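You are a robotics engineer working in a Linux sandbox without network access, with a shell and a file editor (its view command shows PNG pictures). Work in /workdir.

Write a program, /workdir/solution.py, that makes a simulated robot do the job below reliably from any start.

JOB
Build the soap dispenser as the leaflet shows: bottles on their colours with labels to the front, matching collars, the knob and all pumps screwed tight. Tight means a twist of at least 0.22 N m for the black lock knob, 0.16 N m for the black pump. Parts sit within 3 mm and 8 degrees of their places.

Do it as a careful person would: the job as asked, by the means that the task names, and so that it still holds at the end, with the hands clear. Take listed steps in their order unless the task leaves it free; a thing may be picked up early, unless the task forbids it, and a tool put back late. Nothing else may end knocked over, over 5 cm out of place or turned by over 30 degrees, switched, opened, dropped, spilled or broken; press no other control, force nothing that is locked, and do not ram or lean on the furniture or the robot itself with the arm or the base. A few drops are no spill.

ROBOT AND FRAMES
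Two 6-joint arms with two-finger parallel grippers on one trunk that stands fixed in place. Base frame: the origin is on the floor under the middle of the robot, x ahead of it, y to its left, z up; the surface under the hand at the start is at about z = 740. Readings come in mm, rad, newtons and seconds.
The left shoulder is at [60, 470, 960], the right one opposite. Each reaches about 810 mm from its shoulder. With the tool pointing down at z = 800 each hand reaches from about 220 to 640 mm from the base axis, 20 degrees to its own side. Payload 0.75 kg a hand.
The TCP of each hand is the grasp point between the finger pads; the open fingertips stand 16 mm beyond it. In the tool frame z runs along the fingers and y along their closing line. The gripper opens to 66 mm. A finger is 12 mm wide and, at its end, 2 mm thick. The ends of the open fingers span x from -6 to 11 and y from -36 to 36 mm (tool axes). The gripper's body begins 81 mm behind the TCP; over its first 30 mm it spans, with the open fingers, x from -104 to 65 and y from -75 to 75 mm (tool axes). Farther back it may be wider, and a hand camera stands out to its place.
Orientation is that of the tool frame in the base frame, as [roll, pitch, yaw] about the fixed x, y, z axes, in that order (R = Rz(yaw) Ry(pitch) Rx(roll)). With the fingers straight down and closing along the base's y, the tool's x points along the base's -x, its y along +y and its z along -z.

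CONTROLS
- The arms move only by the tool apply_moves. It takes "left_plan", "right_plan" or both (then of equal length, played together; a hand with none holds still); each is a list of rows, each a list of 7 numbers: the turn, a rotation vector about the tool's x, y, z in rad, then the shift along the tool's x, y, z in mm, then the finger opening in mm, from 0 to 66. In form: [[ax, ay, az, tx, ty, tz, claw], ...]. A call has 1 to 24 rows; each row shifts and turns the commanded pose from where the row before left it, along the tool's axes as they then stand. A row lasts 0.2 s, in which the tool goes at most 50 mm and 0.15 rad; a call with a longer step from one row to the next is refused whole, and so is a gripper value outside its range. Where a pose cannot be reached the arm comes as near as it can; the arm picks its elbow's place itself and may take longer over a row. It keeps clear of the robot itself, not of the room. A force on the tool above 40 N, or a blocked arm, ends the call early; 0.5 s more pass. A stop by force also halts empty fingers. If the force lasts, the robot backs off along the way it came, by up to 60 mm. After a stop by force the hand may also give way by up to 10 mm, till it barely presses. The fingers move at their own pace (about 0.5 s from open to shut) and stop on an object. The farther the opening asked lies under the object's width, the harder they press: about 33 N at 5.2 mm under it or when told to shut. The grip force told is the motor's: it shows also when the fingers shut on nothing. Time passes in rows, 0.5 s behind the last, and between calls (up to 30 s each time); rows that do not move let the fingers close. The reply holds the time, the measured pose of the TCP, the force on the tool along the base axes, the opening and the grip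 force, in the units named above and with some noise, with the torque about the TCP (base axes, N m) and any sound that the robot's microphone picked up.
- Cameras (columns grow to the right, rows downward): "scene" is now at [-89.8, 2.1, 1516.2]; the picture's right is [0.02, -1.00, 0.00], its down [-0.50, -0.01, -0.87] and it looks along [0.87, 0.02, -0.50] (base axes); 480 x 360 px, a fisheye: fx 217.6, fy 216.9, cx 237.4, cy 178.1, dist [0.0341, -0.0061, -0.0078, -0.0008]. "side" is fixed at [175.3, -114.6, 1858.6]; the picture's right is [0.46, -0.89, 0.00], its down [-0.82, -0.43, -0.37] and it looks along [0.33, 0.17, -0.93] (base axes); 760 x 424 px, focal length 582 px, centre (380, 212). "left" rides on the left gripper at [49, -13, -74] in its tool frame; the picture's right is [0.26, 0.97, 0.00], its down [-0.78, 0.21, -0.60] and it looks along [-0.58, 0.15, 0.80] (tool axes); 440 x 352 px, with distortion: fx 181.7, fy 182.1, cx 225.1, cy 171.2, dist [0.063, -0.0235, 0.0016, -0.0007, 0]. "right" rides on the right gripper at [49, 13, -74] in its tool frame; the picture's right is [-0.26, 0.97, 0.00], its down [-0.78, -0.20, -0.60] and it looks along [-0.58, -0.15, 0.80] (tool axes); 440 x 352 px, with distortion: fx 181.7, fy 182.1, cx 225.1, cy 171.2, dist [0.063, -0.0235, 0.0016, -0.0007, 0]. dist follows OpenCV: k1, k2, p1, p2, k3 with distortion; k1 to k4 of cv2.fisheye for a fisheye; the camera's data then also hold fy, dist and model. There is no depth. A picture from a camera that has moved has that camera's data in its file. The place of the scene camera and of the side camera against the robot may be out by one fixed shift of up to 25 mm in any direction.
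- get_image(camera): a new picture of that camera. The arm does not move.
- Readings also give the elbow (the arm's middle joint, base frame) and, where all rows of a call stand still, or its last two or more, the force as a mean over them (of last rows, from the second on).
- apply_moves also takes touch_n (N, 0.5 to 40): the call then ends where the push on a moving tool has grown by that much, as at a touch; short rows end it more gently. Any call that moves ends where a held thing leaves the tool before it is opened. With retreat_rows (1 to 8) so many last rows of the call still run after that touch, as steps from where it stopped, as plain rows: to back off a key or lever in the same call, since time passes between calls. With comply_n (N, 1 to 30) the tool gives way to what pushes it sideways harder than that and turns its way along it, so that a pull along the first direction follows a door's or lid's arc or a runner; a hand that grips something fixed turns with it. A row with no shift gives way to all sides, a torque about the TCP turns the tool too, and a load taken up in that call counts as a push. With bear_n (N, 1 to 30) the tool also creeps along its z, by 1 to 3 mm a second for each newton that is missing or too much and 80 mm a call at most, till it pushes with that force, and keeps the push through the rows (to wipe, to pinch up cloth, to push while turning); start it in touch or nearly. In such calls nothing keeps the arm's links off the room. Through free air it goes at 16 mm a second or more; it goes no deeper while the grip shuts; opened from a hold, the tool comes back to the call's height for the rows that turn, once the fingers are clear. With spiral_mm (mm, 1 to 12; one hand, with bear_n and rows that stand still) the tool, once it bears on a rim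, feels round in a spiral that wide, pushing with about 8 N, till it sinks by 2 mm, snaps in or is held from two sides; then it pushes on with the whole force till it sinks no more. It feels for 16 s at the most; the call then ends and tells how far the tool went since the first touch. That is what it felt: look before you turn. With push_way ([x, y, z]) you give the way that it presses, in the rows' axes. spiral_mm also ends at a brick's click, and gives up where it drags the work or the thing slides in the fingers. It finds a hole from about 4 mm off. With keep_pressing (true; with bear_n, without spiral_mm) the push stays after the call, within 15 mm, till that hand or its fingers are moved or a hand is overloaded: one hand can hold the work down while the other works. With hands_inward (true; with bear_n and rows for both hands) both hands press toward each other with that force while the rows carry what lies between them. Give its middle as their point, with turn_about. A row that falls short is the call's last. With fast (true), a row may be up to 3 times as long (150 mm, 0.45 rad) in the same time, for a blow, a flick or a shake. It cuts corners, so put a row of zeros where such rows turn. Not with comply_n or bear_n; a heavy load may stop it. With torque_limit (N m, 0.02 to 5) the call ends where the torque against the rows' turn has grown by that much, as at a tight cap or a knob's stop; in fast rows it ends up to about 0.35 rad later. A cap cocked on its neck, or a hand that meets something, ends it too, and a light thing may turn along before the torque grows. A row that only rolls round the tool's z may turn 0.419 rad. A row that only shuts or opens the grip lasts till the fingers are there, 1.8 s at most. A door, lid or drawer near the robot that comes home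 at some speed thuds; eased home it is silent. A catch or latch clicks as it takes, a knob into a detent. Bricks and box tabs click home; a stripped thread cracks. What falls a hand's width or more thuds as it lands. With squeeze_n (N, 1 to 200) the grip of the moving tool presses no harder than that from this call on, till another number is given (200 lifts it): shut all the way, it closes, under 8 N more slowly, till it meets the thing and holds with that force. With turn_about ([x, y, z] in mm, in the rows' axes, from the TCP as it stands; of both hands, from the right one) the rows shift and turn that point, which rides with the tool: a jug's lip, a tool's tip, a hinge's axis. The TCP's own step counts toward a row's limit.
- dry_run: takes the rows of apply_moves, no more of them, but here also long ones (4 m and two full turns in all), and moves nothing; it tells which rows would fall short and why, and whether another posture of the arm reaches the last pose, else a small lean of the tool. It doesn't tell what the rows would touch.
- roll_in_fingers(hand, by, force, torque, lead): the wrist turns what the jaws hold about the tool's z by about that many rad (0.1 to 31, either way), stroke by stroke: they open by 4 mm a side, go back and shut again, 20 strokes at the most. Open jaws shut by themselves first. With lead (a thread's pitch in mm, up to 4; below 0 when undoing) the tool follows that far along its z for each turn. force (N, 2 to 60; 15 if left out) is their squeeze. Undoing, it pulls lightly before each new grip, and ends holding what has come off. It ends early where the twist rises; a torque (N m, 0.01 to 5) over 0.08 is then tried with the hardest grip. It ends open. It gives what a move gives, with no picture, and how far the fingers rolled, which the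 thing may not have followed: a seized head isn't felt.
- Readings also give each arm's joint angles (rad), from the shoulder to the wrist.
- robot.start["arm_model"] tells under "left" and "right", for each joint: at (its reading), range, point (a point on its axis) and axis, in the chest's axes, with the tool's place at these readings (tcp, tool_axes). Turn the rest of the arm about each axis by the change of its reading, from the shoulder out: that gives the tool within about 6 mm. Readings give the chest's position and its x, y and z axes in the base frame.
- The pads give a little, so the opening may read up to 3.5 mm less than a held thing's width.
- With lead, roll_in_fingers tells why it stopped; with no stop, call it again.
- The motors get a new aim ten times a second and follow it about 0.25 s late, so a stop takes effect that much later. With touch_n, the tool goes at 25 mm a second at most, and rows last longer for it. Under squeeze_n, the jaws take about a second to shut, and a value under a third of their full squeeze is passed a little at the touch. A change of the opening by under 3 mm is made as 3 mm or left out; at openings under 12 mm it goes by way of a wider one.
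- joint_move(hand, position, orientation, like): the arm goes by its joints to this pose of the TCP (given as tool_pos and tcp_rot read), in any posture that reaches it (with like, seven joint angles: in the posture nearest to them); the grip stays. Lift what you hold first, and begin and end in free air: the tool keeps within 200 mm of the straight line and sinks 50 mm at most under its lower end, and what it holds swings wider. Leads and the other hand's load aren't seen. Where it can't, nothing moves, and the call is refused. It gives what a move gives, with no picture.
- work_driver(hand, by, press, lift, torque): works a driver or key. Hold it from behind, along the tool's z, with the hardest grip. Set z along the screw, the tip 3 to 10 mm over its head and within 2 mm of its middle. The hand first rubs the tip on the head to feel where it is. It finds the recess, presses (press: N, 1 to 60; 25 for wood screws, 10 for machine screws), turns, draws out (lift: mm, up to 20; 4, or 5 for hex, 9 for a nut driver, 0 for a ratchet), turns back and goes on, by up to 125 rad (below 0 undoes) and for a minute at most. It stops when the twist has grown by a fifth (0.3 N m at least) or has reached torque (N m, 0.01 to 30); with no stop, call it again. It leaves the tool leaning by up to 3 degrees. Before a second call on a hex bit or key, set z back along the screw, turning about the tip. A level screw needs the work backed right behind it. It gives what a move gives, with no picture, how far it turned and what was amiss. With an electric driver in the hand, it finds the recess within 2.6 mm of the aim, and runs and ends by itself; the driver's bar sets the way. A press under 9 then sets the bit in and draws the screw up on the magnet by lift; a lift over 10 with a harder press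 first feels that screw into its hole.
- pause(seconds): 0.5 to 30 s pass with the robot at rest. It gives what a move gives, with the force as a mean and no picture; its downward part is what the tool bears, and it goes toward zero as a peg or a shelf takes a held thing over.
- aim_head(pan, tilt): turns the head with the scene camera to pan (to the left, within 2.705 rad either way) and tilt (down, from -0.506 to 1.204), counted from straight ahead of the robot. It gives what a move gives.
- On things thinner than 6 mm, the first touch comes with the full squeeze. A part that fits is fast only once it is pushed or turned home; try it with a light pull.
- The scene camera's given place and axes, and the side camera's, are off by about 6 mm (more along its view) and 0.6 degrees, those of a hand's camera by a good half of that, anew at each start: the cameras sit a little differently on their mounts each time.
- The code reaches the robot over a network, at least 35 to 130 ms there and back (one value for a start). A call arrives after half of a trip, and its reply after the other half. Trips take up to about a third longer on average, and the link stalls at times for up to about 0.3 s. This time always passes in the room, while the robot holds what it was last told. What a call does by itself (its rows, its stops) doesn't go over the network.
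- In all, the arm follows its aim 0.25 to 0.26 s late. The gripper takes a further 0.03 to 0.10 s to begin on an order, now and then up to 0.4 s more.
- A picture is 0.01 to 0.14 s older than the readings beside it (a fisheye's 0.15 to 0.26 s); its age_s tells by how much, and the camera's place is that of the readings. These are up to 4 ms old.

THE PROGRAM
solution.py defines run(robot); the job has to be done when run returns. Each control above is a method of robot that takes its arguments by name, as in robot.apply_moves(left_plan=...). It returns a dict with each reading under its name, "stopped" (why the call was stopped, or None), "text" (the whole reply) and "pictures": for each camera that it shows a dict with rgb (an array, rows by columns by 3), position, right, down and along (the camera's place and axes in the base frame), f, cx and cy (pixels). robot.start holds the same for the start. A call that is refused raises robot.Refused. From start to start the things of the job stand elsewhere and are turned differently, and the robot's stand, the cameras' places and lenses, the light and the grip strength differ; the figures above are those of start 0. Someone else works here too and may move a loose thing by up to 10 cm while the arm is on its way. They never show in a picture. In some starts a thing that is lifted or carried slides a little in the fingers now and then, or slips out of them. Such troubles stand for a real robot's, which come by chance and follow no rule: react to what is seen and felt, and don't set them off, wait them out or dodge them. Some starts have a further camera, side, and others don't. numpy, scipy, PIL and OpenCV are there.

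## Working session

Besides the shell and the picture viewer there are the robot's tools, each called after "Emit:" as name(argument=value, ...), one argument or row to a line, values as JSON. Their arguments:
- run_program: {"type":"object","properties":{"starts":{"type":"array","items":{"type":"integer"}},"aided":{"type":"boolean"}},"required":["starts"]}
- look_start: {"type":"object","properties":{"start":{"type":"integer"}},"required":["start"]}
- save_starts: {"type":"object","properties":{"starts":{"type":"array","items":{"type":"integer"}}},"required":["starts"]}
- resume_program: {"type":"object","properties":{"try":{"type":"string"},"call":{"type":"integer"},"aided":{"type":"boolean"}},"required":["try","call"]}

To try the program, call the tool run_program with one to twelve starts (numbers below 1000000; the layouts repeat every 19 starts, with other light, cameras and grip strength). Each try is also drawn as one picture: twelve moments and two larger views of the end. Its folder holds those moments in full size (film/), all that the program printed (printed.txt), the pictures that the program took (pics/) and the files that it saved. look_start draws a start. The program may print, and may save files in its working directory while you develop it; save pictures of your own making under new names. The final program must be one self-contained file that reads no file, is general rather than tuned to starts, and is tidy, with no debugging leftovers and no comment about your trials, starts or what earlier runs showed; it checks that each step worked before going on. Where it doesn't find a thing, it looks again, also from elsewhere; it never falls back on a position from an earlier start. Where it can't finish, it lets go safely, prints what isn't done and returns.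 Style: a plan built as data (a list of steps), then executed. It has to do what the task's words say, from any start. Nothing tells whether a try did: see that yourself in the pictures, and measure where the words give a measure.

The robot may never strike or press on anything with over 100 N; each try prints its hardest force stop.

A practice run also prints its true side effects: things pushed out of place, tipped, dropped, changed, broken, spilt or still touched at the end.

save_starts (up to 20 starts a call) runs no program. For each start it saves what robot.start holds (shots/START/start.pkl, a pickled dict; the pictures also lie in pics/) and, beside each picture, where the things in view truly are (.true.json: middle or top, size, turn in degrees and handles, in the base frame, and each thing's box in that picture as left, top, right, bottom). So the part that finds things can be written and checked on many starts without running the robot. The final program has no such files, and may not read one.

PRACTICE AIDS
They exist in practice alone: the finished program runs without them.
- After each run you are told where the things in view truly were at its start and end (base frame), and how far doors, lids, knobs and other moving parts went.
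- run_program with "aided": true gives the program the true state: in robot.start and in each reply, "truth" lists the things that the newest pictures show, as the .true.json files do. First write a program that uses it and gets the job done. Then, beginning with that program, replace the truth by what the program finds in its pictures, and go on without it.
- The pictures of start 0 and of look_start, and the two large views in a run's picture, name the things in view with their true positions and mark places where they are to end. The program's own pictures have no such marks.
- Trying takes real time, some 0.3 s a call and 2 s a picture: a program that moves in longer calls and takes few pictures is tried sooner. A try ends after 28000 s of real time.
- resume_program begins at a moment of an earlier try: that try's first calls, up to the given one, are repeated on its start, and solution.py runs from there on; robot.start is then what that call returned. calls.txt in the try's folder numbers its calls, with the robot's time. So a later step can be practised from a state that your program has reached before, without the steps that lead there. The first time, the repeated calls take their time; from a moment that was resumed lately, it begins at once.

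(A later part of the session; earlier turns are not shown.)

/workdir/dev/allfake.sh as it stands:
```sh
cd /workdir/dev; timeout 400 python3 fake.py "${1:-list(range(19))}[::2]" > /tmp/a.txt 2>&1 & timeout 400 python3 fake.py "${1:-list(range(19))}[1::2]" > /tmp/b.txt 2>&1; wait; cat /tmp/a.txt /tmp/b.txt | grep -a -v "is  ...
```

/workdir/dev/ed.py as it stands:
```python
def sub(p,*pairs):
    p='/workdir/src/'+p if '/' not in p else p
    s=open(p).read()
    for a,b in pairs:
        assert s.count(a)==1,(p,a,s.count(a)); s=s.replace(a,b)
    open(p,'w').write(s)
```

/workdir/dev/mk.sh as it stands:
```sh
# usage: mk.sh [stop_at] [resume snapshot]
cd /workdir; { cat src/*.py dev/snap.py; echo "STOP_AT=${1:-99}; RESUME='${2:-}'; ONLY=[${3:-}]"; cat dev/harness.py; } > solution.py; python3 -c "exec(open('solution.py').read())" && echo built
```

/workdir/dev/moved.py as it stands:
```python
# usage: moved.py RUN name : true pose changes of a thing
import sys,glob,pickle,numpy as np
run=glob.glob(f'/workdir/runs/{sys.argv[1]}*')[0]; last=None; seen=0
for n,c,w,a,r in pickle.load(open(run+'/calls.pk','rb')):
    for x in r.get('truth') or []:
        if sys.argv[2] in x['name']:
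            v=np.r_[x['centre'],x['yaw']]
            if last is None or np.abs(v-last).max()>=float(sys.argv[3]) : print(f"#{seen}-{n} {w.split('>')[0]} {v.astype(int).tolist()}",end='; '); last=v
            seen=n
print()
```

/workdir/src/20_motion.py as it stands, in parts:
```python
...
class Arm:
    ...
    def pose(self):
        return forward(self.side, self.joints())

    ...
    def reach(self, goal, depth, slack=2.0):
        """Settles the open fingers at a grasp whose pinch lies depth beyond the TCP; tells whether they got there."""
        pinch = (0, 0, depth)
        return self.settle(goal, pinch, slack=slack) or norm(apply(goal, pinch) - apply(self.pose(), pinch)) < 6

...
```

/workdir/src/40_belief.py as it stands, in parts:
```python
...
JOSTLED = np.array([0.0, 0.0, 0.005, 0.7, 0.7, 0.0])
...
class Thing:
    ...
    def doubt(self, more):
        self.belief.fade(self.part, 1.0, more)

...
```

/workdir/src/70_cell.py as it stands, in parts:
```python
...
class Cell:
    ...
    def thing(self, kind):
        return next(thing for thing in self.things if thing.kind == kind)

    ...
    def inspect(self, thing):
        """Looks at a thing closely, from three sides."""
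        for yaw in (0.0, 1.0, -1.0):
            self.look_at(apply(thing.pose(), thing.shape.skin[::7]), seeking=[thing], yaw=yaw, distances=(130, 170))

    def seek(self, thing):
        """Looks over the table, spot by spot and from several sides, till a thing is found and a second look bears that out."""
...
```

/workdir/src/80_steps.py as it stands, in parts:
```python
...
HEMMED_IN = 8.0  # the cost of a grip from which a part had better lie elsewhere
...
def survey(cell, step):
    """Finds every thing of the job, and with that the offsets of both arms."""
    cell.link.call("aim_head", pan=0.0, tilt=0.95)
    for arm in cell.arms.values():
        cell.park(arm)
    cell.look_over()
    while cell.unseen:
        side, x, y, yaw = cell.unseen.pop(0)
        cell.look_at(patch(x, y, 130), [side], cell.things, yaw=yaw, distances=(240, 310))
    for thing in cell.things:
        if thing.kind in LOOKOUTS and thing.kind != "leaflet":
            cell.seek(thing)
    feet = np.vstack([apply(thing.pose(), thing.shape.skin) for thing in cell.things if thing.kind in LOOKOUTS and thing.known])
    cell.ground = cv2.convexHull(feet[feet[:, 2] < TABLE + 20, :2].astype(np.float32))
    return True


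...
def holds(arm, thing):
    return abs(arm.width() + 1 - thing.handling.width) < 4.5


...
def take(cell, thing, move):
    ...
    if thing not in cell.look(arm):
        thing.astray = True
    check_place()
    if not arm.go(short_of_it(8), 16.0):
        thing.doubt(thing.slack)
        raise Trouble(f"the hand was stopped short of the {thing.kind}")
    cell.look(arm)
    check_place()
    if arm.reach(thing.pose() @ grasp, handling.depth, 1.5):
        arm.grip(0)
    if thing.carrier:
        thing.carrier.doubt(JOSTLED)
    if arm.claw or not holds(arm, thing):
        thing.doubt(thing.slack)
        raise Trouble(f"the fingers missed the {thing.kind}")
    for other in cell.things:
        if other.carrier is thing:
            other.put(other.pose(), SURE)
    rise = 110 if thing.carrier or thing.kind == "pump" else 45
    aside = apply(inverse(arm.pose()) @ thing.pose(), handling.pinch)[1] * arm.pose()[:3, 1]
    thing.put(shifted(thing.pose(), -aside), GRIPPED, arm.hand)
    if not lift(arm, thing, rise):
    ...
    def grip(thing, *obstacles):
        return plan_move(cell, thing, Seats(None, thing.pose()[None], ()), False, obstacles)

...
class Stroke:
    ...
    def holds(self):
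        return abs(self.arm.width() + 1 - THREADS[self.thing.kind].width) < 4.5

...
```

```bash
cd /workdir/dev; python3 - <<'E'
from ed import sub
sub('80_steps.py',
('''    if arm.reach(thing.pose() @ grasp, handling.depth, 1.5):
        arm.grip(0)
    if thing.carrier:
        thing.carrier.doubt(JOSTLED)
    if arm.claw or not holds(arm, thing):
''','''    gripped = arm.reach(thing.pose() @ grasp, handling.depth, 1.5) and arm.grip(0) and holds(arm, thing)
    if thing.carrier:
        thing.carrier.doubt(JOSTLED)
    if not gripped:
'''),
('''    for thing in cell.things:
        if thing.kind == step.kind and not thing.carrier and grip(thing, dispenser).cost > HEMMED_IN:
            cell.inspect(thing)
''','''    for thing in cell.things:
        if thing.kind == step.kind and not thing.carrier and (not thing.found or grip(thing, dispenser).cost > HEMMED_IN):
            cell.seek(thing)
            cell.inspect(thing)
'''))
E
bash allfake.sh
```

```text
0 (2.2) (3.4) orbo:L4.8/0.0* orbo:L1.6/0.8 grbo:L3.8/0.0* grbo:L0.6/0.6 blbo:L0.4/0.4 pl:L6.8/0.0* pl:L0.5/0.4 kn:R1.3/0.5 [L lean 0.14 span 1.2] [L lean 0.14 span 5.6] orco:L5.5/0.0* orco:R2.2/0.4 grco:L1.8/0.5 blco:L0.6/0.4 pu:R5.2/-1.0h1 [L lean 0.14 span 5.5] pu:R2.6/1.0h1 [L lean 0.36 span 1.9] pu:R7.9/1.6h2* pu:R0.9/0.9h1 [R lean 0.21 span 5.6] | t 756 calls 428 pics 150 plan 3.1s
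2 blbo:R1.6/0.6 grbo:R0.2/0.2 orbo:L1.6/0.6 pl:R1.6/0.1 kn:R1.2/0.4 [R lean 0.00 span 5.6] [R lean 0.00 span 5.6] blco:R0.2/0.0 grco:L4.3/0.2* grco:R0.7/0.0 orco:R0.4/0.2 pu:R0.1/0.0 [R lean 0.00 span 5.6] pu:R0.0/0.0 [R lean 0.00 span 5.6] pu:R0.0/0.0 [R lean 0.00 span 5.6] | t 607 calls 322 pics 118 plan 2.6s
4 blbo:L3.9/0.0* blbo:L0.7/0.6 grbo:L0.2/0.2 orbo:L0.1/0.0 pl:R6.4/-0.1h1 kn:R0.4/0.4 [R lean 0.07 span 5.4] [R lean 0.07 span 5.4] blco:L1.6/0.5 grco:L0.4/0.2 orco:L0.6/-0.3 pu:R1.2/0.5 [L lean 0.00 span 5.6] pu:R1.0/0.3 [R lean 0.00 span 5.6] pu:R0.0/0.0 [R lean 0.00 span 5.6] | t 609 calls 328 pics 119 plan 1.8s
6 (2.4) blbo:L2.7/0.8 grbo:L0.7/0.6 orbo:L3.7/0.2* orbo:L0.3/0.2 pl:R1.8/0.4 kn:R0.5/0.4 [R lean 0.21 span 0.7] [R lean 0.21 span 5.5] blco:R1.6/0.5 grco:L1.5/0.5 orco:L0.5/-0.3 pu:R1.6/0.7 [L lean 0.14 span 5.6] pu:R1.2/0.5 [R lean 0.14 span 5.6] pu:R1.6/-1.3h1 [R lean 0.00 span 5.6] | t 620 calls 344 pics 121 plan 2.3s
8 (inf) (inf) pu:R1.0/1.0h1 pu:R1.0/1.0h1 (1.1) blbo:L3.2/0.8 grbo:L0.6/0.6 orbo:L0.2/0.2 pl:R3.0/0.0 kn:R0.5/0.0 [R lean 0.00 span 5.6] [R lean 0.00 span 5.6] blco:R3.3/0.5 grco:L1.5/0.5 orco:L0.5/-0.3 pu:R0.9/0.3 [R lean 0.00 span 5.6] pu:R0.0/0.0 [R lean 0.00 span 5.6] pu:R1.0/1.0h1 [R lean 0.00 span 5.6] | t 624 calls 329 pics 121 plan 3.1s
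10 blbo:L1.1/0.6 grbo:L0.4/0.4 orbo:L0.0/0.0 pl:R1.2/0.3 kn:R0.5/0.4 [R lean 0.14 span 1.2] [R lean 0.14 span 5.5] blco:L2.3/0.5 grco:L0.7/0.4 orco:L0.1/0.0 pu:R1.3/0.5 [L lean 0.00 span 5.6] pu:R1.0/0.3 [R lean 0.00 span 5.6] pu:R0.0/0.0 [R lean 0.00 span 5.6] | t 582 calls 320 pics 114 plan 0.2s
12 (2.2) blbo:L2.4/0.8 grbo:L0.7/0.6 orbo:L0.2/0.2 pl:R2.3/0.5 kn:R0.6/0.5 [R lean 0.36 span 0.4] [R lean 0.36 span 1.2] blco:L4.6/0.2* blco:R0.8/0.0 grco:L2.2/0.4 orco:L0.4/0.2 pu:R1.8/0.7 [L lean 0.07 span 5.6] pu:R1.2/0.5 [R lean 0.21 span 5.6] pu:R1.3/-1.0h1 [R lean 0.00 span 5.6] | t 744 calls 506 pics 148 plan 3.3s
14 (1.9) blbo:L4.7/0.6* blbo:R0.9/0.2 grbo:L1.5/0.6 orbo:L0.4/0.4 pl:R1.6/0.5 kn:R0.6/0.5 [R lean 0.36 span 0.4] [R lean 0.36 span 1.2] blco:L4.6/0.2* blco:R0.9/0.2 grco:L1.8/0.5 orco:L0.6/0.4 pu:R1.6/0.7 [L lean 0.14 span 5.5] pu:R1.2/0.5 [R lean 0.21 span 5.6] pu:R1.5/1.0h1 [R lean 0.00 span 5.6] | t 777 calls 510 pics 153 plan 2.8s
16 blbo:L4.2/0.0* blbo:R0.9/0.2 grbo:R2.0/0.6 orbo:L1.3/0.4 pl:R0.9/0.2 kn:R0.3/0.2 [R lean 0.00 span 5.4] [R lean 0.00 span 5.4] blco:R1.3/0.4 grco:L2.8/0.5 orco:L0.6/0.4 pu:R1.2/0.5 [R lean 0.28 span 5.6] pu:R0.2/0.3 [R lean 0.00 span 5.6] pu:R0.0/0.0 [R lean 0.00 span 5.6] | t 594 calls 323 pics 119 plan 2.1s
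18 (4.0) orbo:L4.5/0.0* orbo:R1.3/0.4 grbo:L4.6/0.0* grbo:L1.1/0.8 blbo:L4.0/0.2* blbo:L0.6/0.6 pl:L9.0/0.2* pl:R3.1/0.3h2 kn:R0.4/0.4 [R lean 0.21 span 0.7] [R lean 0.21 span 5.4] orco:L4.7/0.2* orco:R1.0/0.2 grco:L2.5/0.5 blco:L0.7/0.5 pu:R3.3/0.9h1 [L lean 0.36 span 1.9] pu:R1.5/0.7 [R lean 0.36 span 1.9] pu:R2.2/-1.2h1 [R lean 0.00 span 5.4] | t 813 calls 481 pics 158 plan 2.6s
1 (4.6) orbo:L4.0/0.0* orbo:R0.7/0.0 grbo:R3.0/0.6 blbo:L4.1/0.0* blbo:L0.9/0.6 pl:R0.8/0.1 kn:R0.4/0.2 [R lean 0.00 span 5.6] [R lean 0.00 span 5.6] orco:R1.3/0.5 grco:L4.3/0.2* grco:R0.7/0.0 blco:R0.5/0.2 pu:R0.5/0.3 [R lean 0.07 span 5.6] pu:R0.1/0.0 [R lean 0.00 span 5.6] pu:R2.5/-1.0h1 [R lean 0.00 span 5.6] | t 658 calls 348 pics 130 plan 4.3s
3 (4.6) blbo:L4.1/0.0* blbo:R0.9/0.2 grbo:L1.9/0.8 orbo:L0.7/0.6 pl:R1.0/0.2 kn:R0.2/0.2 [R lean 0.00 span 5.6] [R lean 0.00 span 5.6] blco:L4.3/0.0* blco:R1.0/0.2 grco:L3.5/0.5 orco:L0.7/0.5 pu:R1.2/0.5 [R lean 0.28 span 5.6] pu:R0.2/0.3 [R lean 0.00 span 5.6] pu:R2.9/-1.3h1 [R lean 0.00 span 5.6] | t 621 calls 334 pics 124 plan 3.6s
5 (3.9) blbo:L1.2/0.8 grbo:L0.4/0.4 orbo:L0.2/0.2 pl:R1.3/0.3 kn:R0.5/0.4 [R lean 0.07 span 5.3] [R lean 0.07 span 5.3] blco:R2.1/0.5 grco:L1.4/0.4 orco:L0.5/0.2 pu:R1.4/0.5 [L lean 0.00 span 5.6] pu:R1.0/0.3 [R lean 0.00 span 5.6] pu:R2.3/1.3h1 [R lean 0.00 span 5.6] | t 578 calls 315 pics 113 plan 0.1s
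7 blbo:L3.0/0.8 grbo:L3.8/0.0* grbo:L0.6/0.6 orbo:L0.4/0.4 pl:R1.3/0.4 kn:R0.4/0.4 [R lean 0.21 span 0.7] [R lean 0.21 span 5.6] blco:L5.1/-0.3* blco:R1.3/-0.3 grco:L2.3/0.5 orco:L0.6/0.4 pu:R1.5/0.7 [L lean 0.14 span 5.5] pu:R1.1/0.3 [R lean 0.07 span 5.6] pu:R0.1/0.0 [R lean 0.00 span 5.6] | t 646 calls 357 pics 127 plan 2.7s
9 (3.1) orbo:L1.5/0.8 grbo:L2.6/0.6 blbo:L0.1/0.0 pl:R0.9/0.2 kn:R0.2/0.2 [R lean 0.00 span 5.6] [R lean 0.00 span 5.6] orco:L4.4/0.2* orco:R0.7/0.0 grco:L1.5/0.5 blco:L0.3/0.0 pu:R1.3/0.5 [L lean 0.00 span 5.6] pu:R1.0/0.3 [R lean 0.00 span 5.6] pu:R6.8/-1.9h2* pu:R1.0/0.9h1 [R lean 0.00 span 5.6] | t 640 calls 339 pics 124 plan 4.0s
11 (3.0) blbo:L3.9/0.0* blbo:R0.7/0.0 grbo:R2.5/0.8 orbo:L1.6/0.6 pl:R1.2/0.1 kn:R0.5/0.2 [R lean 0.00 span 5.6] [R lean 0.00 span 5.6] blco:R0.9/0.4 grco:L4.4/0.2* grco:R0.7/0.0 orco:L1.4/0.5 pu:R1.0/0.3 [R lean 0.00 span 5.3] pu:R0.2/0.0 [R lean 0.00 span 5.6] pu:R3.5/-1.3h1 [R lean 0.00 span 5.6] | t 638 calls 342 pics 125 plan 4.3s
13 blbo:L4.3/0.0* blbo:R1.1/0.4 grbo:L1.4/0.6 orbo:L0.4/0.4 pl:R2.2/0.5 kn:R0.6/0.4 [R lean 0.28 span 0.5] [R lean 0.28 span 2.4] blco:L4.6/0.2* blco:R0.9/0.2 grco:L1.5/0.5 orco:L0.6/0.4 pu:R1.7/0.9h1 [L lean 0.21 span 5.6] pu:R1.2/0.5 [R lean 0.21 span 5.6] pu:R0.2/0.3 [R lean 0.00 span 5.6] | t 697 calls 417 pics 137 plan 3.2s
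15 (6.5) orbo:L3.9/0.0* orbo:R0.7/0.0 grbo:L4.3/0.2* grbo:R0.9/0.2 blbo:L2.4/0.6 pl:R0.8/0.0 kn:R0.1/0.0 [R lean 0.00 span 5.6] [R lean 0.00 span 5.6] orco:L4.3/0.0* orco:R0.7/0.0 grco:L4.4/0.0* grco:R0.9/0.2 blco:L1.3/0.4 pu:R1.4/0.5 [L lean 0.28 span 5.2] pu:R1.0/0.3 [R lean 0.07 span 5.6] pu:R3.3/-1.2h1 [R lean 0.00 span 5.6] | t 734 calls 381 pics 138 plan 4.3s
17 (3.5) blbo:L3.3/0.8 grbo:L0.7/0.6 orbo:L4.0/0.4* orbo:L0.4/0.4 pl:R6.1/0.6h3 kn:R1.1/0.7 [R lean 0.55 span 0.3] [R lean 0.55 span 0.7] blco:L5.2/-0.3* blco:R1.4/0.4 grco:L1.6/0.5 orco:L0.6/0.4 pu:R2.7/1.0h1 [L lean 0.21 span 5.6] pu:R1.6/0.7 [R lean 0.45 span 1.4] pu:R7.1/-1.3h1 [R lean 0.14 span 5.6] | t 1022 calls 804 pics 200 plan 3.1s
```

```bash
cd /workdir; bash dev/mk.sh
```

```text
built
```

Emit:
run_program(
  starts=[131,128,118,122,132,114,126,123],
  aided=true,
)

```text
start 131: the program ran to its end; ended at 1877 s after 1561 calls; force stops 0; side effects: none; picture: runs/035_start131/film.png
truly, at the start (base frame, mm): dispenser stand middle [538.0, -5.0, 804.0], turned -96.0 degrees; orange shampoo bottle middle [662.0, 314.0, 803.0], turned 70.0 degrees; green conditioner bottle middle [609.0, 211.0, 803.0], turned -110.0 degrees; blue shower gel bottle middle [505.0, 201.0, 803.0], turned -85.0 degrees; lock plate middle [368.0, 20.0, 756.0], turned -84.0 degrees; orange collar middle [404.0, 303.0, 744.0], turned -84.0 degrees; green collar middle [312.0, 268.0, 744.0], turned -119.0 degrees; blue collar middle [399.0, 188.0, 744.0], turned -43.0 degrees; black lock knob middle [411.0, -156.0, 749.0], turned -173.0 degrees; black pump middle [502.0, -224.0, 823.0], turned -95.0 degrees; black pump middle [508.0, -299.0, 823.0], turned -79.0 degrees; black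 pump middle [536.0, -473.0, 754.0], turned -114.0 degrees; oak plate rest middle [346.0, 18.0, 747.0], turned -84.0 degrees; oak pump rack middle [517.0, -297.0, 794.0], turned -85.0 degrees
truly, at the end (base frame, mm): dispenser stand middle [528.0, -3.0, 804.0], turned -92.0 degrees; orange shampoo bottle middle [513.0, 83.0, 814.0], turned -94.0 degrees; green conditioner bottle middle [510.0, -2.0, 814.0], turned -93.0 degrees; blue shower gel bottle middle [509.0, -87.0, 814.0], turned -92.0 degrees; lock plate middle [532.0, -4.0, 852.0], turned -92.0 degrees; orange collar middle [514.0, 83.0, 859.0], turned 118.0 degrees; green collar middle [511.0, -2.0, 859.0], turned -36.0 degrees; blue collar middle [509.0, -87.0, 859.0], turned 162.0 degrees; black lock knob middle [567.0, -4.0, 863.0], turned -131.0 degrees; black pump middle [506.0, 79.0, 838.0], turned -60.0 degrees; black pump middle [512.0, 6.0, 838.0], turned 170.0 degrees; black pump middle [501.0, -90.0, 838.0], turned -68.0 degrees
While trying to lay the lock plate over the necks: the plate does not go all the way down.
While trying to screw the pump of the green bottle tight: the fingers missed the pump.
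The dispenser is built.

start 128: the program ran to its end; ended at 1296 s after 1070 calls; force stops 0; side effects: none; picture: runs/035_start128/film.png
truly, at the start (base frame, mm): dispenser stand middle [512.0, -39.0, 804.0], turned -86.0 degrees; orange shampoo bottle middle [461.0, 448.0, 803.0], turned -89.0 degrees; green conditioner bottle middle [541.0, 214.0, 803.0], turned -94.0 degrees; blue shower gel bottle middle [597.0, 318.0, 803.0], turned -55.0 degrees; lock plate middle [308.0, -11.0, 756.0], turned -95.0 degrees; orange collar middle [505.0, 289.0, 744.0], turned -68.0 degrees; green collar middle [310.0, 282.0, 744.0], turned -128.0 degrees; blue collar middle [414.0, 228.0, 744.0], turned -41.0 degrees; black lock knob middle [365.0, -245.0, 749.0], turned -63.0 degrees; black pump middle [502.0, -275.0, 823.0], turned -114.0 degrees; black pump middle [484.0, -347.0, 823.0], turned -98.0 degrees; black pump middle [474.0, -487.0, 754.0], turned 44.0 degrees; oak plate rest middle [287.0, -9.0, 747.0], turned -95.0 degrees; oak pump rack middle [493.0, -348.0, 794.0], turned -104.0 degrees
truly, at the end (base frame, mm): dispenser stand middle [507.0, -39.0, 804.0], turned -84.0 degrees; orange shampoo bottle middle [481.0, 43.0, 814.0], turned -84.0 degrees; green conditioner bottle middle [490.0, -40.0, 814.0], turned -85.0 degrees; blue shower gel bottle middle [499.0, -125.0, 814.0], turned -85.0 degrees; lock plate middle [511.0, -39.0, 852.0], turned -84.0 degrees; orange collar middle [481.0, 43.0, 859.0], turned 149.0 degrees; green collar middle [490.0, -40.0, 859.0], turned -59.0 degrees; blue collar middle [499.0, -126.0, 859.0], turned 111.0 degrees; black lock knob middle [546.0, -35.0, 863.0], turned 15.0 degrees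; black pump middle [480.0, 35.0, 838.0], turned -6.0 degrees; black pump middle [498.0, -36.0, 838.0], turned 117.0 degrees; black pump middle [504.0, -118.0, 838.0], turned 149.0 degrees; oak pump rack middle [493.0, -348.0, 794.0], turned -104.0 degrees
The dispenser is built.

start 118: the program ran to its end; ended at 1048 s after 786 calls; force stops 0; side effects: none; picture: runs/035_start118/film.png
truly, at the start (base frame, mm): dispenser stand middle [407.0, -18.0, 804.0], turned -85.0 degrees; orange shampoo bottle middle [326.0, 457.0, 803.0], turned -117.0 degrees; green conditioner bottle middle [448.0, 218.0, 803.0], turned -73.0 degrees; blue shower gel bottle middle [528.0, 333.0, 803.0], turned 129.0 degrees; lock plate middle [212.0, -8.0, 756.0], turned -87.0 degrees; orange collar middle [233.0, 296.0, 744.0], turned -79.0 degrees; green collar middle [378.0, 307.0, 744.0], turned -65.0 degrees; blue collar middle [275.0, 221.0, 744.0], turned -116.0 degrees; black lock knob middle [300.0, -201.0, 749.0], turned -97.0 degrees; black pump middle [411.0, -274.0, 823.0], turned -100.0 degrees; black pump middle [411.0, -348.0, 823.0], turned -84.0 degrees; black pump middle [411.0, -422.0, 823.0], turned -76.0 degrees; oak plate rest middle [190.0, -9.0, 747.0], turned -87.0 degrees; leaflet middle [619.0, -77.0, 873.0], turned -87.0 degrees; oak pump rack middle [419.0, -347.0, 794.0], turned -90.0 degrees
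truly, at the end (base frame, mm): dispenser stand middle [416.0, -13.0, 804.0], turned -84.0 degrees; orange shampoo bottle middle [390.0, 69.0, 814.0], turned -85.0 degrees; green conditioner bottle middle [399.0, -16.0, 814.0], turned -84.0 degrees; blue shower gel bottle middle [409.0, -100.0, 814.0], turned -85.0 degrees; lock plate middle [420.0, -12.0, 852.0], turned -84.0 degrees; orange collar middle [390.0, 70.0, 859.0], turned 13.0 degrees; green collar middle [398.0, -15.0, 859.0], turned 20.0 degrees; blue collar middle [409.0, -99.0, 859.0], turned -56.0 degrees; black lock knob middle [455.0, -9.0, 863.0], turned -42.0 degrees; black pump middle [393.0, -22.0, 838.0], turned -44.0 degrees; black pump middle [382.0, 73.0, 838.0], turned -117.0 degrees; black pump middle [400.0, -102.0, 838.0], turned -76.0 degrees; oak pump rack middle [420.0, -347.0, 794.0], turned -90.0 degrees
The dispenser is built.

start 122: the program ran to its end; ended at 842 s after 573 calls; force stops 0; side effects: none; picture: runs/035_start122/film.png
truly, at the start (base frame, mm): dispenser stand middle [389.0, -99.0, 804.0], turned -87.0 degrees; orange shampoo bottle middle [518.0, 373.0, 803.0], turned -111.0 degrees; green conditioner bottle middle [448.0, 175.0, 803.0], turned -134.0 degrees; blue shower gel bottle middle [460.0, 270.0, 803.0], turned -113.0 degrees; lock plate middle [246.0, -94.0, 756.0], turned -92.0 degrees; orange collar middle [235.0, 245.0, 744.0], turned -95.0 degrees; green collar middle [340.0, 280.0, 744.0], turned -81.0 degrees; blue collar middle [356.0, 132.0, 744.0], turned -90.0 degrees; black lock knob middle [342.0, -299.0, 749.0], turned -76.0 degrees; black pump middle [458.0, -276.0, 749.0], turned -125.0 degrees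; black pump middle [446.0, -397.0, 823.0], turned -81.0 degrees; black pump middle [450.0, -470.0, 823.0], turned -73.0 degrees; oak plate rest middle [225.0, -93.0, 747.0], turned -92.0 degrees; oak pump rack middle [454.0, -395.0, 794.0], turned -87.0 degrees; leaflet middle [684.0, -1.0, 873.0], turned -85.0 degrees
truly, at the end (base frame, mm): dispenser stand middle [382.0, -101.0, 804.0], turned -88.0 degrees; orange shampoo bottle middle [361.0, -17.0, 814.0], turned -89.0 degrees; green conditioner bottle middle [365.0, -102.0, 814.0], turned -89.0 degrees; blue shower gel bottle middle [368.0, -187.0, 814.0], turned -88.0 degrees; lock plate middle [385.0, -102.0, 852.0], turned -88.0 degrees; orange collar middle [361.0, -18.0, 859.0], turned 0.0 degrees; green collar middle [365.0, -102.0, 859.0], turned 161.0 degrees; blue collar middle [368.0, -187.0, 859.0], turned 152.0 degrees; black lock knob middle [420.0, -100.0, 863.0], turned 58.0 degrees; black pump middle [361.0, -181.0, 838.0], turned -133.0 degrees; black pump middle [368.0, -94.0, 838.0], turned 157.0 degrees; black pump middle [352.0, -16.0, 838.0], turned -97.0 degrees; oak pump rack middle [459.0, -395.0, 794.0], turned -87.0 degrees
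While trying to set a pump into the orange bottle: the pump is not as it was seen.
The dispenser is built.

start 132: the program ran to its end; ended at 2014 s after 1530 calls; force stops 0; side effects: none; picture: runs/035_start132/film.png
truly, at the start (base frame, mm): dispenser stand middle [519.0, -20.0, 804.0], turned 70.0 degrees; orange shampoo bottle middle [554.0, 443.0, 803.0], turned -113.0 degrees; green conditioner bottle middle [496.0, 233.0, 803.0], turned -87.0 degrees; blue shower gel bottle middle [620.0, 340.0, 803.0], turned -65.0 degrees; lock plate middle [330.0, 1.0, 756.0], turned -90.0 degrees; orange collar middle [299.0, 193.0, 744.0], turned 156.0 degrees; green collar middle [472.0, 340.0, 744.0], turned -127.0 degrees; blue collar middle [399.0, 222.0, 744.0], turned -121.0 degrees; black lock knob middle [346.0, -210.0, 749.0], turned 103.0 degrees; black pump middle [634.0, -253.0, 823.0], turned -119.0 degrees; black pump middle [610.0, -324.0, 823.0], turned -103.0 degrees; black pump middle [573.0, -459.0, 754.0], turned -103.0 degrees; oak plate rest middle [309.0, 1.0, 747.0], turned -90.0 degrees; oak pump rack middle [618.0, -326.0, 794.0], turned -109.0 degrees
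truly, at the end (base frame, mm): dispenser stand middle [517.0, 0.0, 804.0], turned 61.0 degrees; orange shampoo bottle middle [491.0, -82.0, 814.0], turned 60.0 degrees; green conditioner bottle middle [532.0, -8.0, 814.0], turned 61.0 degrees; blue shower gel bottle middle [574.0, 66.0, 814.0], turned 61.0 degrees; lock plate middle [513.0, 3.0, 852.0], turned 61.0 degrees; orange collar middle [490.0, -82.0, 859.0], turned -89.0 degrees; green collar middle [532.0, -9.0, 859.0], turned -58.0 degrees; blue collar middle [573.0, 66.0, 859.0], turned -58.0 degrees; black lock knob middle [483.0, 19.0, 863.0], turned 166.0 degrees; black pump middle [569.0, 74.0, 838.0], turned -149.0 degrees; black pump middle [530.0, -16.0, 838.0], turned -16.0 degrees; black pump middle [487.0, -90.0, 838.0], turned -28.0 degrees
While trying to set the lock knob on the post: the knob is not as it was seen.
While trying to screw the lock knob tight: the fingers did not get round the knob.
While trying to screw the lock knob tight: the fingers missed the knob.
While trying to screw the lock knob tight: the fingers missed the knob.
While trying to set a pump into the blue bottle: the pump has shifted in the fingers.
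The dispenser is built.

start 114: the program ran to its end; ended at 1076 s after 756 calls; force stops 0; side effects: none; picture: runs/035_start114/film.png
truly, at the start (base frame, mm): dispenser stand middle [512.0, 20.0, 804.0], turned 83.0 degrees; orange shampoo bottle middle [556.0, 390.0, 803.0], turned -86.0 degrees; green conditioner bottle middle [493.0, 214.0, 803.0], turned -87.0 degrees; blue shower gel bottle middle [641.0, 324.0, 803.0], turned 127.0 degrees; lock plate middle [358.0, 0.0, 756.0], turned -94.0 degrees; orange collar middle [388.0, 289.0, 744.0], turned -49.0 degrees; green collar middle [317.0, 330.0, 744.0], turned -71.0 degrees; blue collar middle [317.0, 204.0, 744.0], turned 24.0 degrees; black lock knob middle [404.0, -207.0, 749.0], turned -93.0 degrees; black pump middle [511.0, -213.0, 754.0], turned -90.0 degrees; black pump middle [527.0, -325.0, 823.0], turned -76.0 degrees; black pump middle [557.0, -441.0, 758.0], turned -105.0 degrees; oak plate rest middle [337.0, 2.0, 747.0], turned -94.0 degrees; oak pump rack middle [535.0, -323.0, 794.0], turned -82.0 degrees; leaflet middle [719.0, 13.0, 873.0], turned -85.0 degrees
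truly, at the end (base frame, mm): dispenser stand middle [504.0, 19.0, 804.0], turned 80.0 degrees; orange shampoo bottle middle [505.0, -68.0, 814.0], turned 79.0 degrees; green conditioner bottle middle [520.0, 16.0, 814.0], turned 81.0 degrees; blue shower gel bottle middle [535.0, 99.0, 814.0], turned 80.0 degrees; lock plate middle [499.0, 21.0, 852.0], turned 80.0 degrees; orange collar middle [505.0, -67.0, 859.0], turned 7.0 degrees; green collar middle [520.0, 17.0, 859.0], turned -177.0 degrees; blue collar middle [535.0, 99.0, 859.0], turned 105.0 degrees; black lock knob middle [465.0, 26.0, 863.0], turned -30.0 degrees; black pump middle [522.0, 25.0, 838.0], turned 167.0 degrees; black pump middle [529.0, 94.0, 838.0], turned -50.0 degrees; black pump middle [508.0, -60.0, 838.0], turned 161.0 degrees
While trying to screw the pump of the green bottle tight: the fingers missed the pump.
While trying to set a pump into the orange bottle: the pump is not as it was seen.
The dispenser is built.

start 126: the program ran to its end; ended at 1110 s after 821 calls; force stops 0; side effects: none; picture: runs/035_start126/film.png
truly, at the start (base frame, mm): dispenser stand middle [490.0, -27.0, 804.0], turned -91.0 degrees; orange shampoo bottle middle [582.0, 419.0, 803.0], turned -86.0 degrees; green conditioner bottle middle [569.0, 165.0, 803.0], turned -122.0 degrees; blue shower gel bottle middle [520.0, 316.0, 803.0], turned -41.0 degrees; lock plate middle [324.0, 52.0, 756.0], turned -88.0 degrees; orange collar middle [319.0, 244.0, 744.0], turned -105.0 degrees; green collar middle [285.0, 340.0, 744.0], turned -86.0 degrees; blue collar middle [429.0, 220.0, 744.0], turned 78.0 degrees; black lock knob middle [304.0, -136.0, 749.0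], turned -16.0 degrees; black pump middle [637.0, -264.0, 823.0], turned -127.0 degrees; black pump middle [603.0, -331.0, 823.0], turned -111.0 degrees; black pump middle [531.0, -460.0, 754.0], turned -131.0 degrees; oak plate rest middle [303.0, 51.0, 747.0], turned -88.0 degrees; leaflet middle [770.0, 120.0, 873.0], turned -93.0 degrees; oak pump rack middle [611.0, -334.0, 794.0], turned -117.0 degrees
truly, at the end (base frame, mm): dispenser stand middle [488.0, -27.0, 804.0], turned -91.0 degrees; orange shampoo bottle middle [472.0, 58.0, 814.0], turned -93.0 degrees; green conditioner bottle middle [471.0, -27.0, 814.0], turned -92.0 degrees; blue shower gel bottle middle [470.0, -112.0, 814.0], turned -93.0 degrees; lock plate middle [493.0, -28.0, 852.0], turned -90.0 degrees; orange collar middle [473.0, 58.0, 859.0], turned 127.0 degrees; green collar middle [471.0, -27.0, 859.0], turned -17.0 degrees; blue collar middle [470.0, -112.0, 859.0], turned 147.0 degrees; black lock knob middle [527.0, -28.0, 863.0], turned -151.0 degrees; black pump middle [463.0, 57.0, 838.0], turned -87.0 degrees; black pump middle [480.0, -24.0, 838.0], turned 111.0 degrees; black pump middle [461.0, -111.0, 838.0], turned -99.0 degrees
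While trying to screw the lock knob tight: the fingers did not get round the knob.
While trying to screw the lock knob tight: the fingers did not get round the knob.
While trying to screw the pump of the orange bottle tight: the fingers did not get round the pump.
The dispenser is built.

start 123: the program ran to its end; ended at 853 s after 572 calls; force stops 0; side effects: none; picture: runs/035_start123/film.png
truly, at the start (base frame, mm): dispenser stand middle [409.0, -41.0, 804.0], turned 102.0 degrees; orange shampoo bottle middle [375.0, 398.0, 803.0], turned -102.0 degrees; green conditioner bottle middle [523.0, 189.0, 803.0], turned -80.0 degrees; blue shower gel bottle middle [427.0, 280.0, 803.0], turned 103.0 degrees; lock plate middle [228.0, -95.0, 756.0], turned -96.0 degrees; orange collar middle [218.0, 134.0, 744.0], turned -74.0 degrees; green collar middle [319.0, 255.0, 744.0], turned -11.0 degrees; blue collar middle [292.0, 168.0, 744.0], turned -104.0 degrees; black lock knob middle [321.0, -242.0, 749.0], turned -94.0 degrees; black pump middle [431.0, -281.0, 823.0], turned -79.0 degrees; black pump middle [457.0, -350.0, 823.0], turned -63.0 degrees; black pump middle [516.0, -503.0, 754.0], turned -116.0 degrees; oak plate rest middle [207.0, -93.0, 747.0], turned -96.0 degrees; oak pump rack middle [464.0, -346.0, 794.0], turned -69.0 degrees; leaflet middle [687.0, 20.0, 873.0], turned -94.0 degrees
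truly, at the end (base frame, mm): dispenser stand middle [406.0, -42.0, 804.0], turned 102.0 degrees; orange shampoo bottle middle [440.0, -122.0, 814.0], turned 100.0 degrees; green conditioner bottle middle [422.0, -38.0, 814.0], turned 101.0 degrees; blue shower gel bottle middle [406.0, 45.0, 814.0], turned 101.0 degrees; lock plate middle [402.0, -41.0, 852.0], turned 102.0 degrees; orange collar middle [440.0, -121.0, 859.0], turned -120.0 degrees; green collar middle [423.0, -38.0, 859.0], turned 11.0 degrees; blue collar middle [406.0, 45.0, 859.0], turned -30.0 degrees; black lock knob middle [368.0, -50.0, 863.0], turned -79.0 degrees; black pump middle [401.0, 37.0, 838.0], turned -28.0 degrees; black pump middle [417.0, -44.0, 838.0], turned -43.0 degrees; black pump middle [432.0, -118.0, 838.0], turned -116.0 degrees; oak pump rack middle [465.0, -347.0, 794.0], turned -69.0 degrees
While trying to screw the pump of the green bottle tight: the fingers did not get round the pump.
The dispenser is built.
```

```bash
cd /workdir; ls runs | tail -8; for s in 132 131 118 114; do python3 dev/moved.py 035_start$s "dispenser stand" 3 | cut -c1-600; done; grep -n "TROUBLE\|STEP\| strokes\|turned \[" runs/035_start132/trace.txt | cut -c1-130 | sed 's/np.float64//g'
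```

```text
035_start114
035_start118
035_start122
035_start123
035_start126
035_start128
035_start131
035_start132
#0-1 survey [519, -20, 804, 70]; #453-454 tighten [519, -17, 804, 69]; #455-456 tighten [523, -6, 804, 65]; #479-480 tighten [524, -3, 804, 64]; #494-495 tighten [525, 0, 804, 63]; #1179-1180 tighten [524, 3, 804, 63]; #1371-1372 tighten [521, 2, 804, 64]; #1511-1512 tighten [518, 0, 804, 61]; 
#0-1 survey [538, -5, 804, -96]; #1147-1148 tighten [541, -5, 805, -96]; #1160-1161 tighten [537, -2, 804, -94]; #1176-1177 tighten [533, 0, 804, -92]; #1461-1462 tighten [529, -1, 804, -91]; 
#0-1 survey [407, -18, 804, -85]; #298-299 tighten [417, -14, 804, -81]; #592-593 tighten [418, -11, 804, -82]; #604-605 tighten [421, -12, 807, -83]; #607-608 tighten [421, -10, 804, -83]; #698-699 tighten [418, -11, 804, -82]; 
#0-1 survey [512, 20, 804, 83]; #310-311 tighten [509, 20, 804, 82]; #351-352 tighten [506, 20, 804, 80]; 
10:#25 t80 STEP -1
12:#25 t80 STEP 0 stand the orange bottle on its colour
43:#72 t143 STEP 1 stand the green bottle on its colour
74:#117 t203 STEP 2 stand the blue bottle on its colour
106:#158 t259 STEP 3 lay the lock plate over the necks
140:#204 t314 STEP 4 set the lock knob on the post
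144:#209 t326  TROUBLE the knob is not as it was seen
181:#257 t389 STEP 5 screw the lock knob tight
182:#257 t389  strokes right lean 0.21 span 0.7
201:#287 t420  strokes right lean 0.21 span 5.2
240:#355 t520  TROUBLE the fingers did not get round the knob
242:#358 t523  strokes right lean 0.28 span 2.4
276:#406 t584  TROUBLE the fingers missed the knob
278:#409 t588  strokes right lean 0.28 span 2.4
346:#504 t698  TROUBLE the fingers missed the knob
348:#507 t703  strokes left lean 0.21 span 5.6
516:#725 t926  turned [(48.09)]
517:#725 t926 STEP 6 put the orange collar on its bottle
565:#795 t1032 STEP 7 put the green collar on its bottle
583:#818 t1062 STEP 8 put the blue collar on its bottle
607:#845 t1095 STEP 9 set a pump into the blue bottle
643:#893 t1168  TROUBLE the pump has shifted in the fingers
675:#928 t1202 STEP 10 screw the pump of the blue bottle tight
676:#928 t1202  strokes left lean 0.45 span 1.4
858:#1201 t1562  turned [(18.57), (48.09)]
859:#1201 t1562 STEP 11 set a pump into the green bottle
890:#1236 t1605 STEP 12 screw the pump of the green bottle tight
891:#1236 t1605  strokes right lean 0.45 span 1.4
1009:#1423 t1842  turned [(18.57), (15.49), (48.09)]
1010:#1423 t1842 STEP 13 set a pump into the orange bottle
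1040:#1455 t1881 STEP 14 screw the pump of the orange bottle tight
1041:#1455 t1881  strokes right lean 0.07 span 5.6
1097:#1528 t2008  turned [(23.55), (18.57), (15.49), (48.09)]
```

```bash
cd /workdir; for r in runs/035_start*; do echo "${r#runs/}" $(grep " strokes " $r/trace.txt | awk '{print $6"/"$8}' | uniq | tr '\n' ' ') "|" $(grep " turned \[" $r/trace.txt | tail -1 | sed 's/np.float64//g; s/.*turned//'); done; cat runs/035_start132/printed.txt | tail -12 | cut -c1-200
```

```text
035_start114 0.14/1.2 0.14/5.6 0.36/1.9 0.36/1.5 0.21/5.7 | [(12.71), (12.69), (12.67), (37.16)]
035_start118 0.14/1.2 0.14/5.7 0.00/5.6 0.00/5.5 0.00/5.7 | [(18.5), (13.17), (16.56), (40.72)]
035_start122 0.00/5.6 | [(12.7), (12.98), (12.89), (38.0)]
035_start123 0.00/5.7 0.00/5.5 0.00/5.6 0.00/5.7 | [(12.73), (12.73), (12.98), (38.26)]
035_start126 0.28/0.5 0.28/2.4 0.28/1.3 0.07/5.2 0.14/5.6 0.14/5.5 0.00/5.7 | [(12.77), (13.61), (17.02), (38.28)]
035_start128 0.45/0.3 0.45/0.9 0.21/5.6 0.00/5.7 | [(12.7), (12.66), (16.28), (39.1)]
035_start131 0.55/0.3 0.55/0.7 0.21/5.6 0.45/1.4 0.14/5.6 | [(16.82), (19.2), (15.14), (39.24)]
035_start132 0.21/0.7 0.21/5.2 0.28/2.4 0.21/5.6 0.45/1.4 0.07/5.6 | [(23.55), (18.57), (15.49), (48.09)]
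While trying to set the lock knob on the post: the knob is not as it was seen.
While trying to screw the lock knob tight: the fingers did not get round the knob.
While trying to screw the lock knob tight: the fingers missed the knob.
While trying to screw the lock knob tight: the fingers missed the knob.
While trying to set a pump into the blue bottle: the pump has shifted in the fingers.
The dispenser is built.
```

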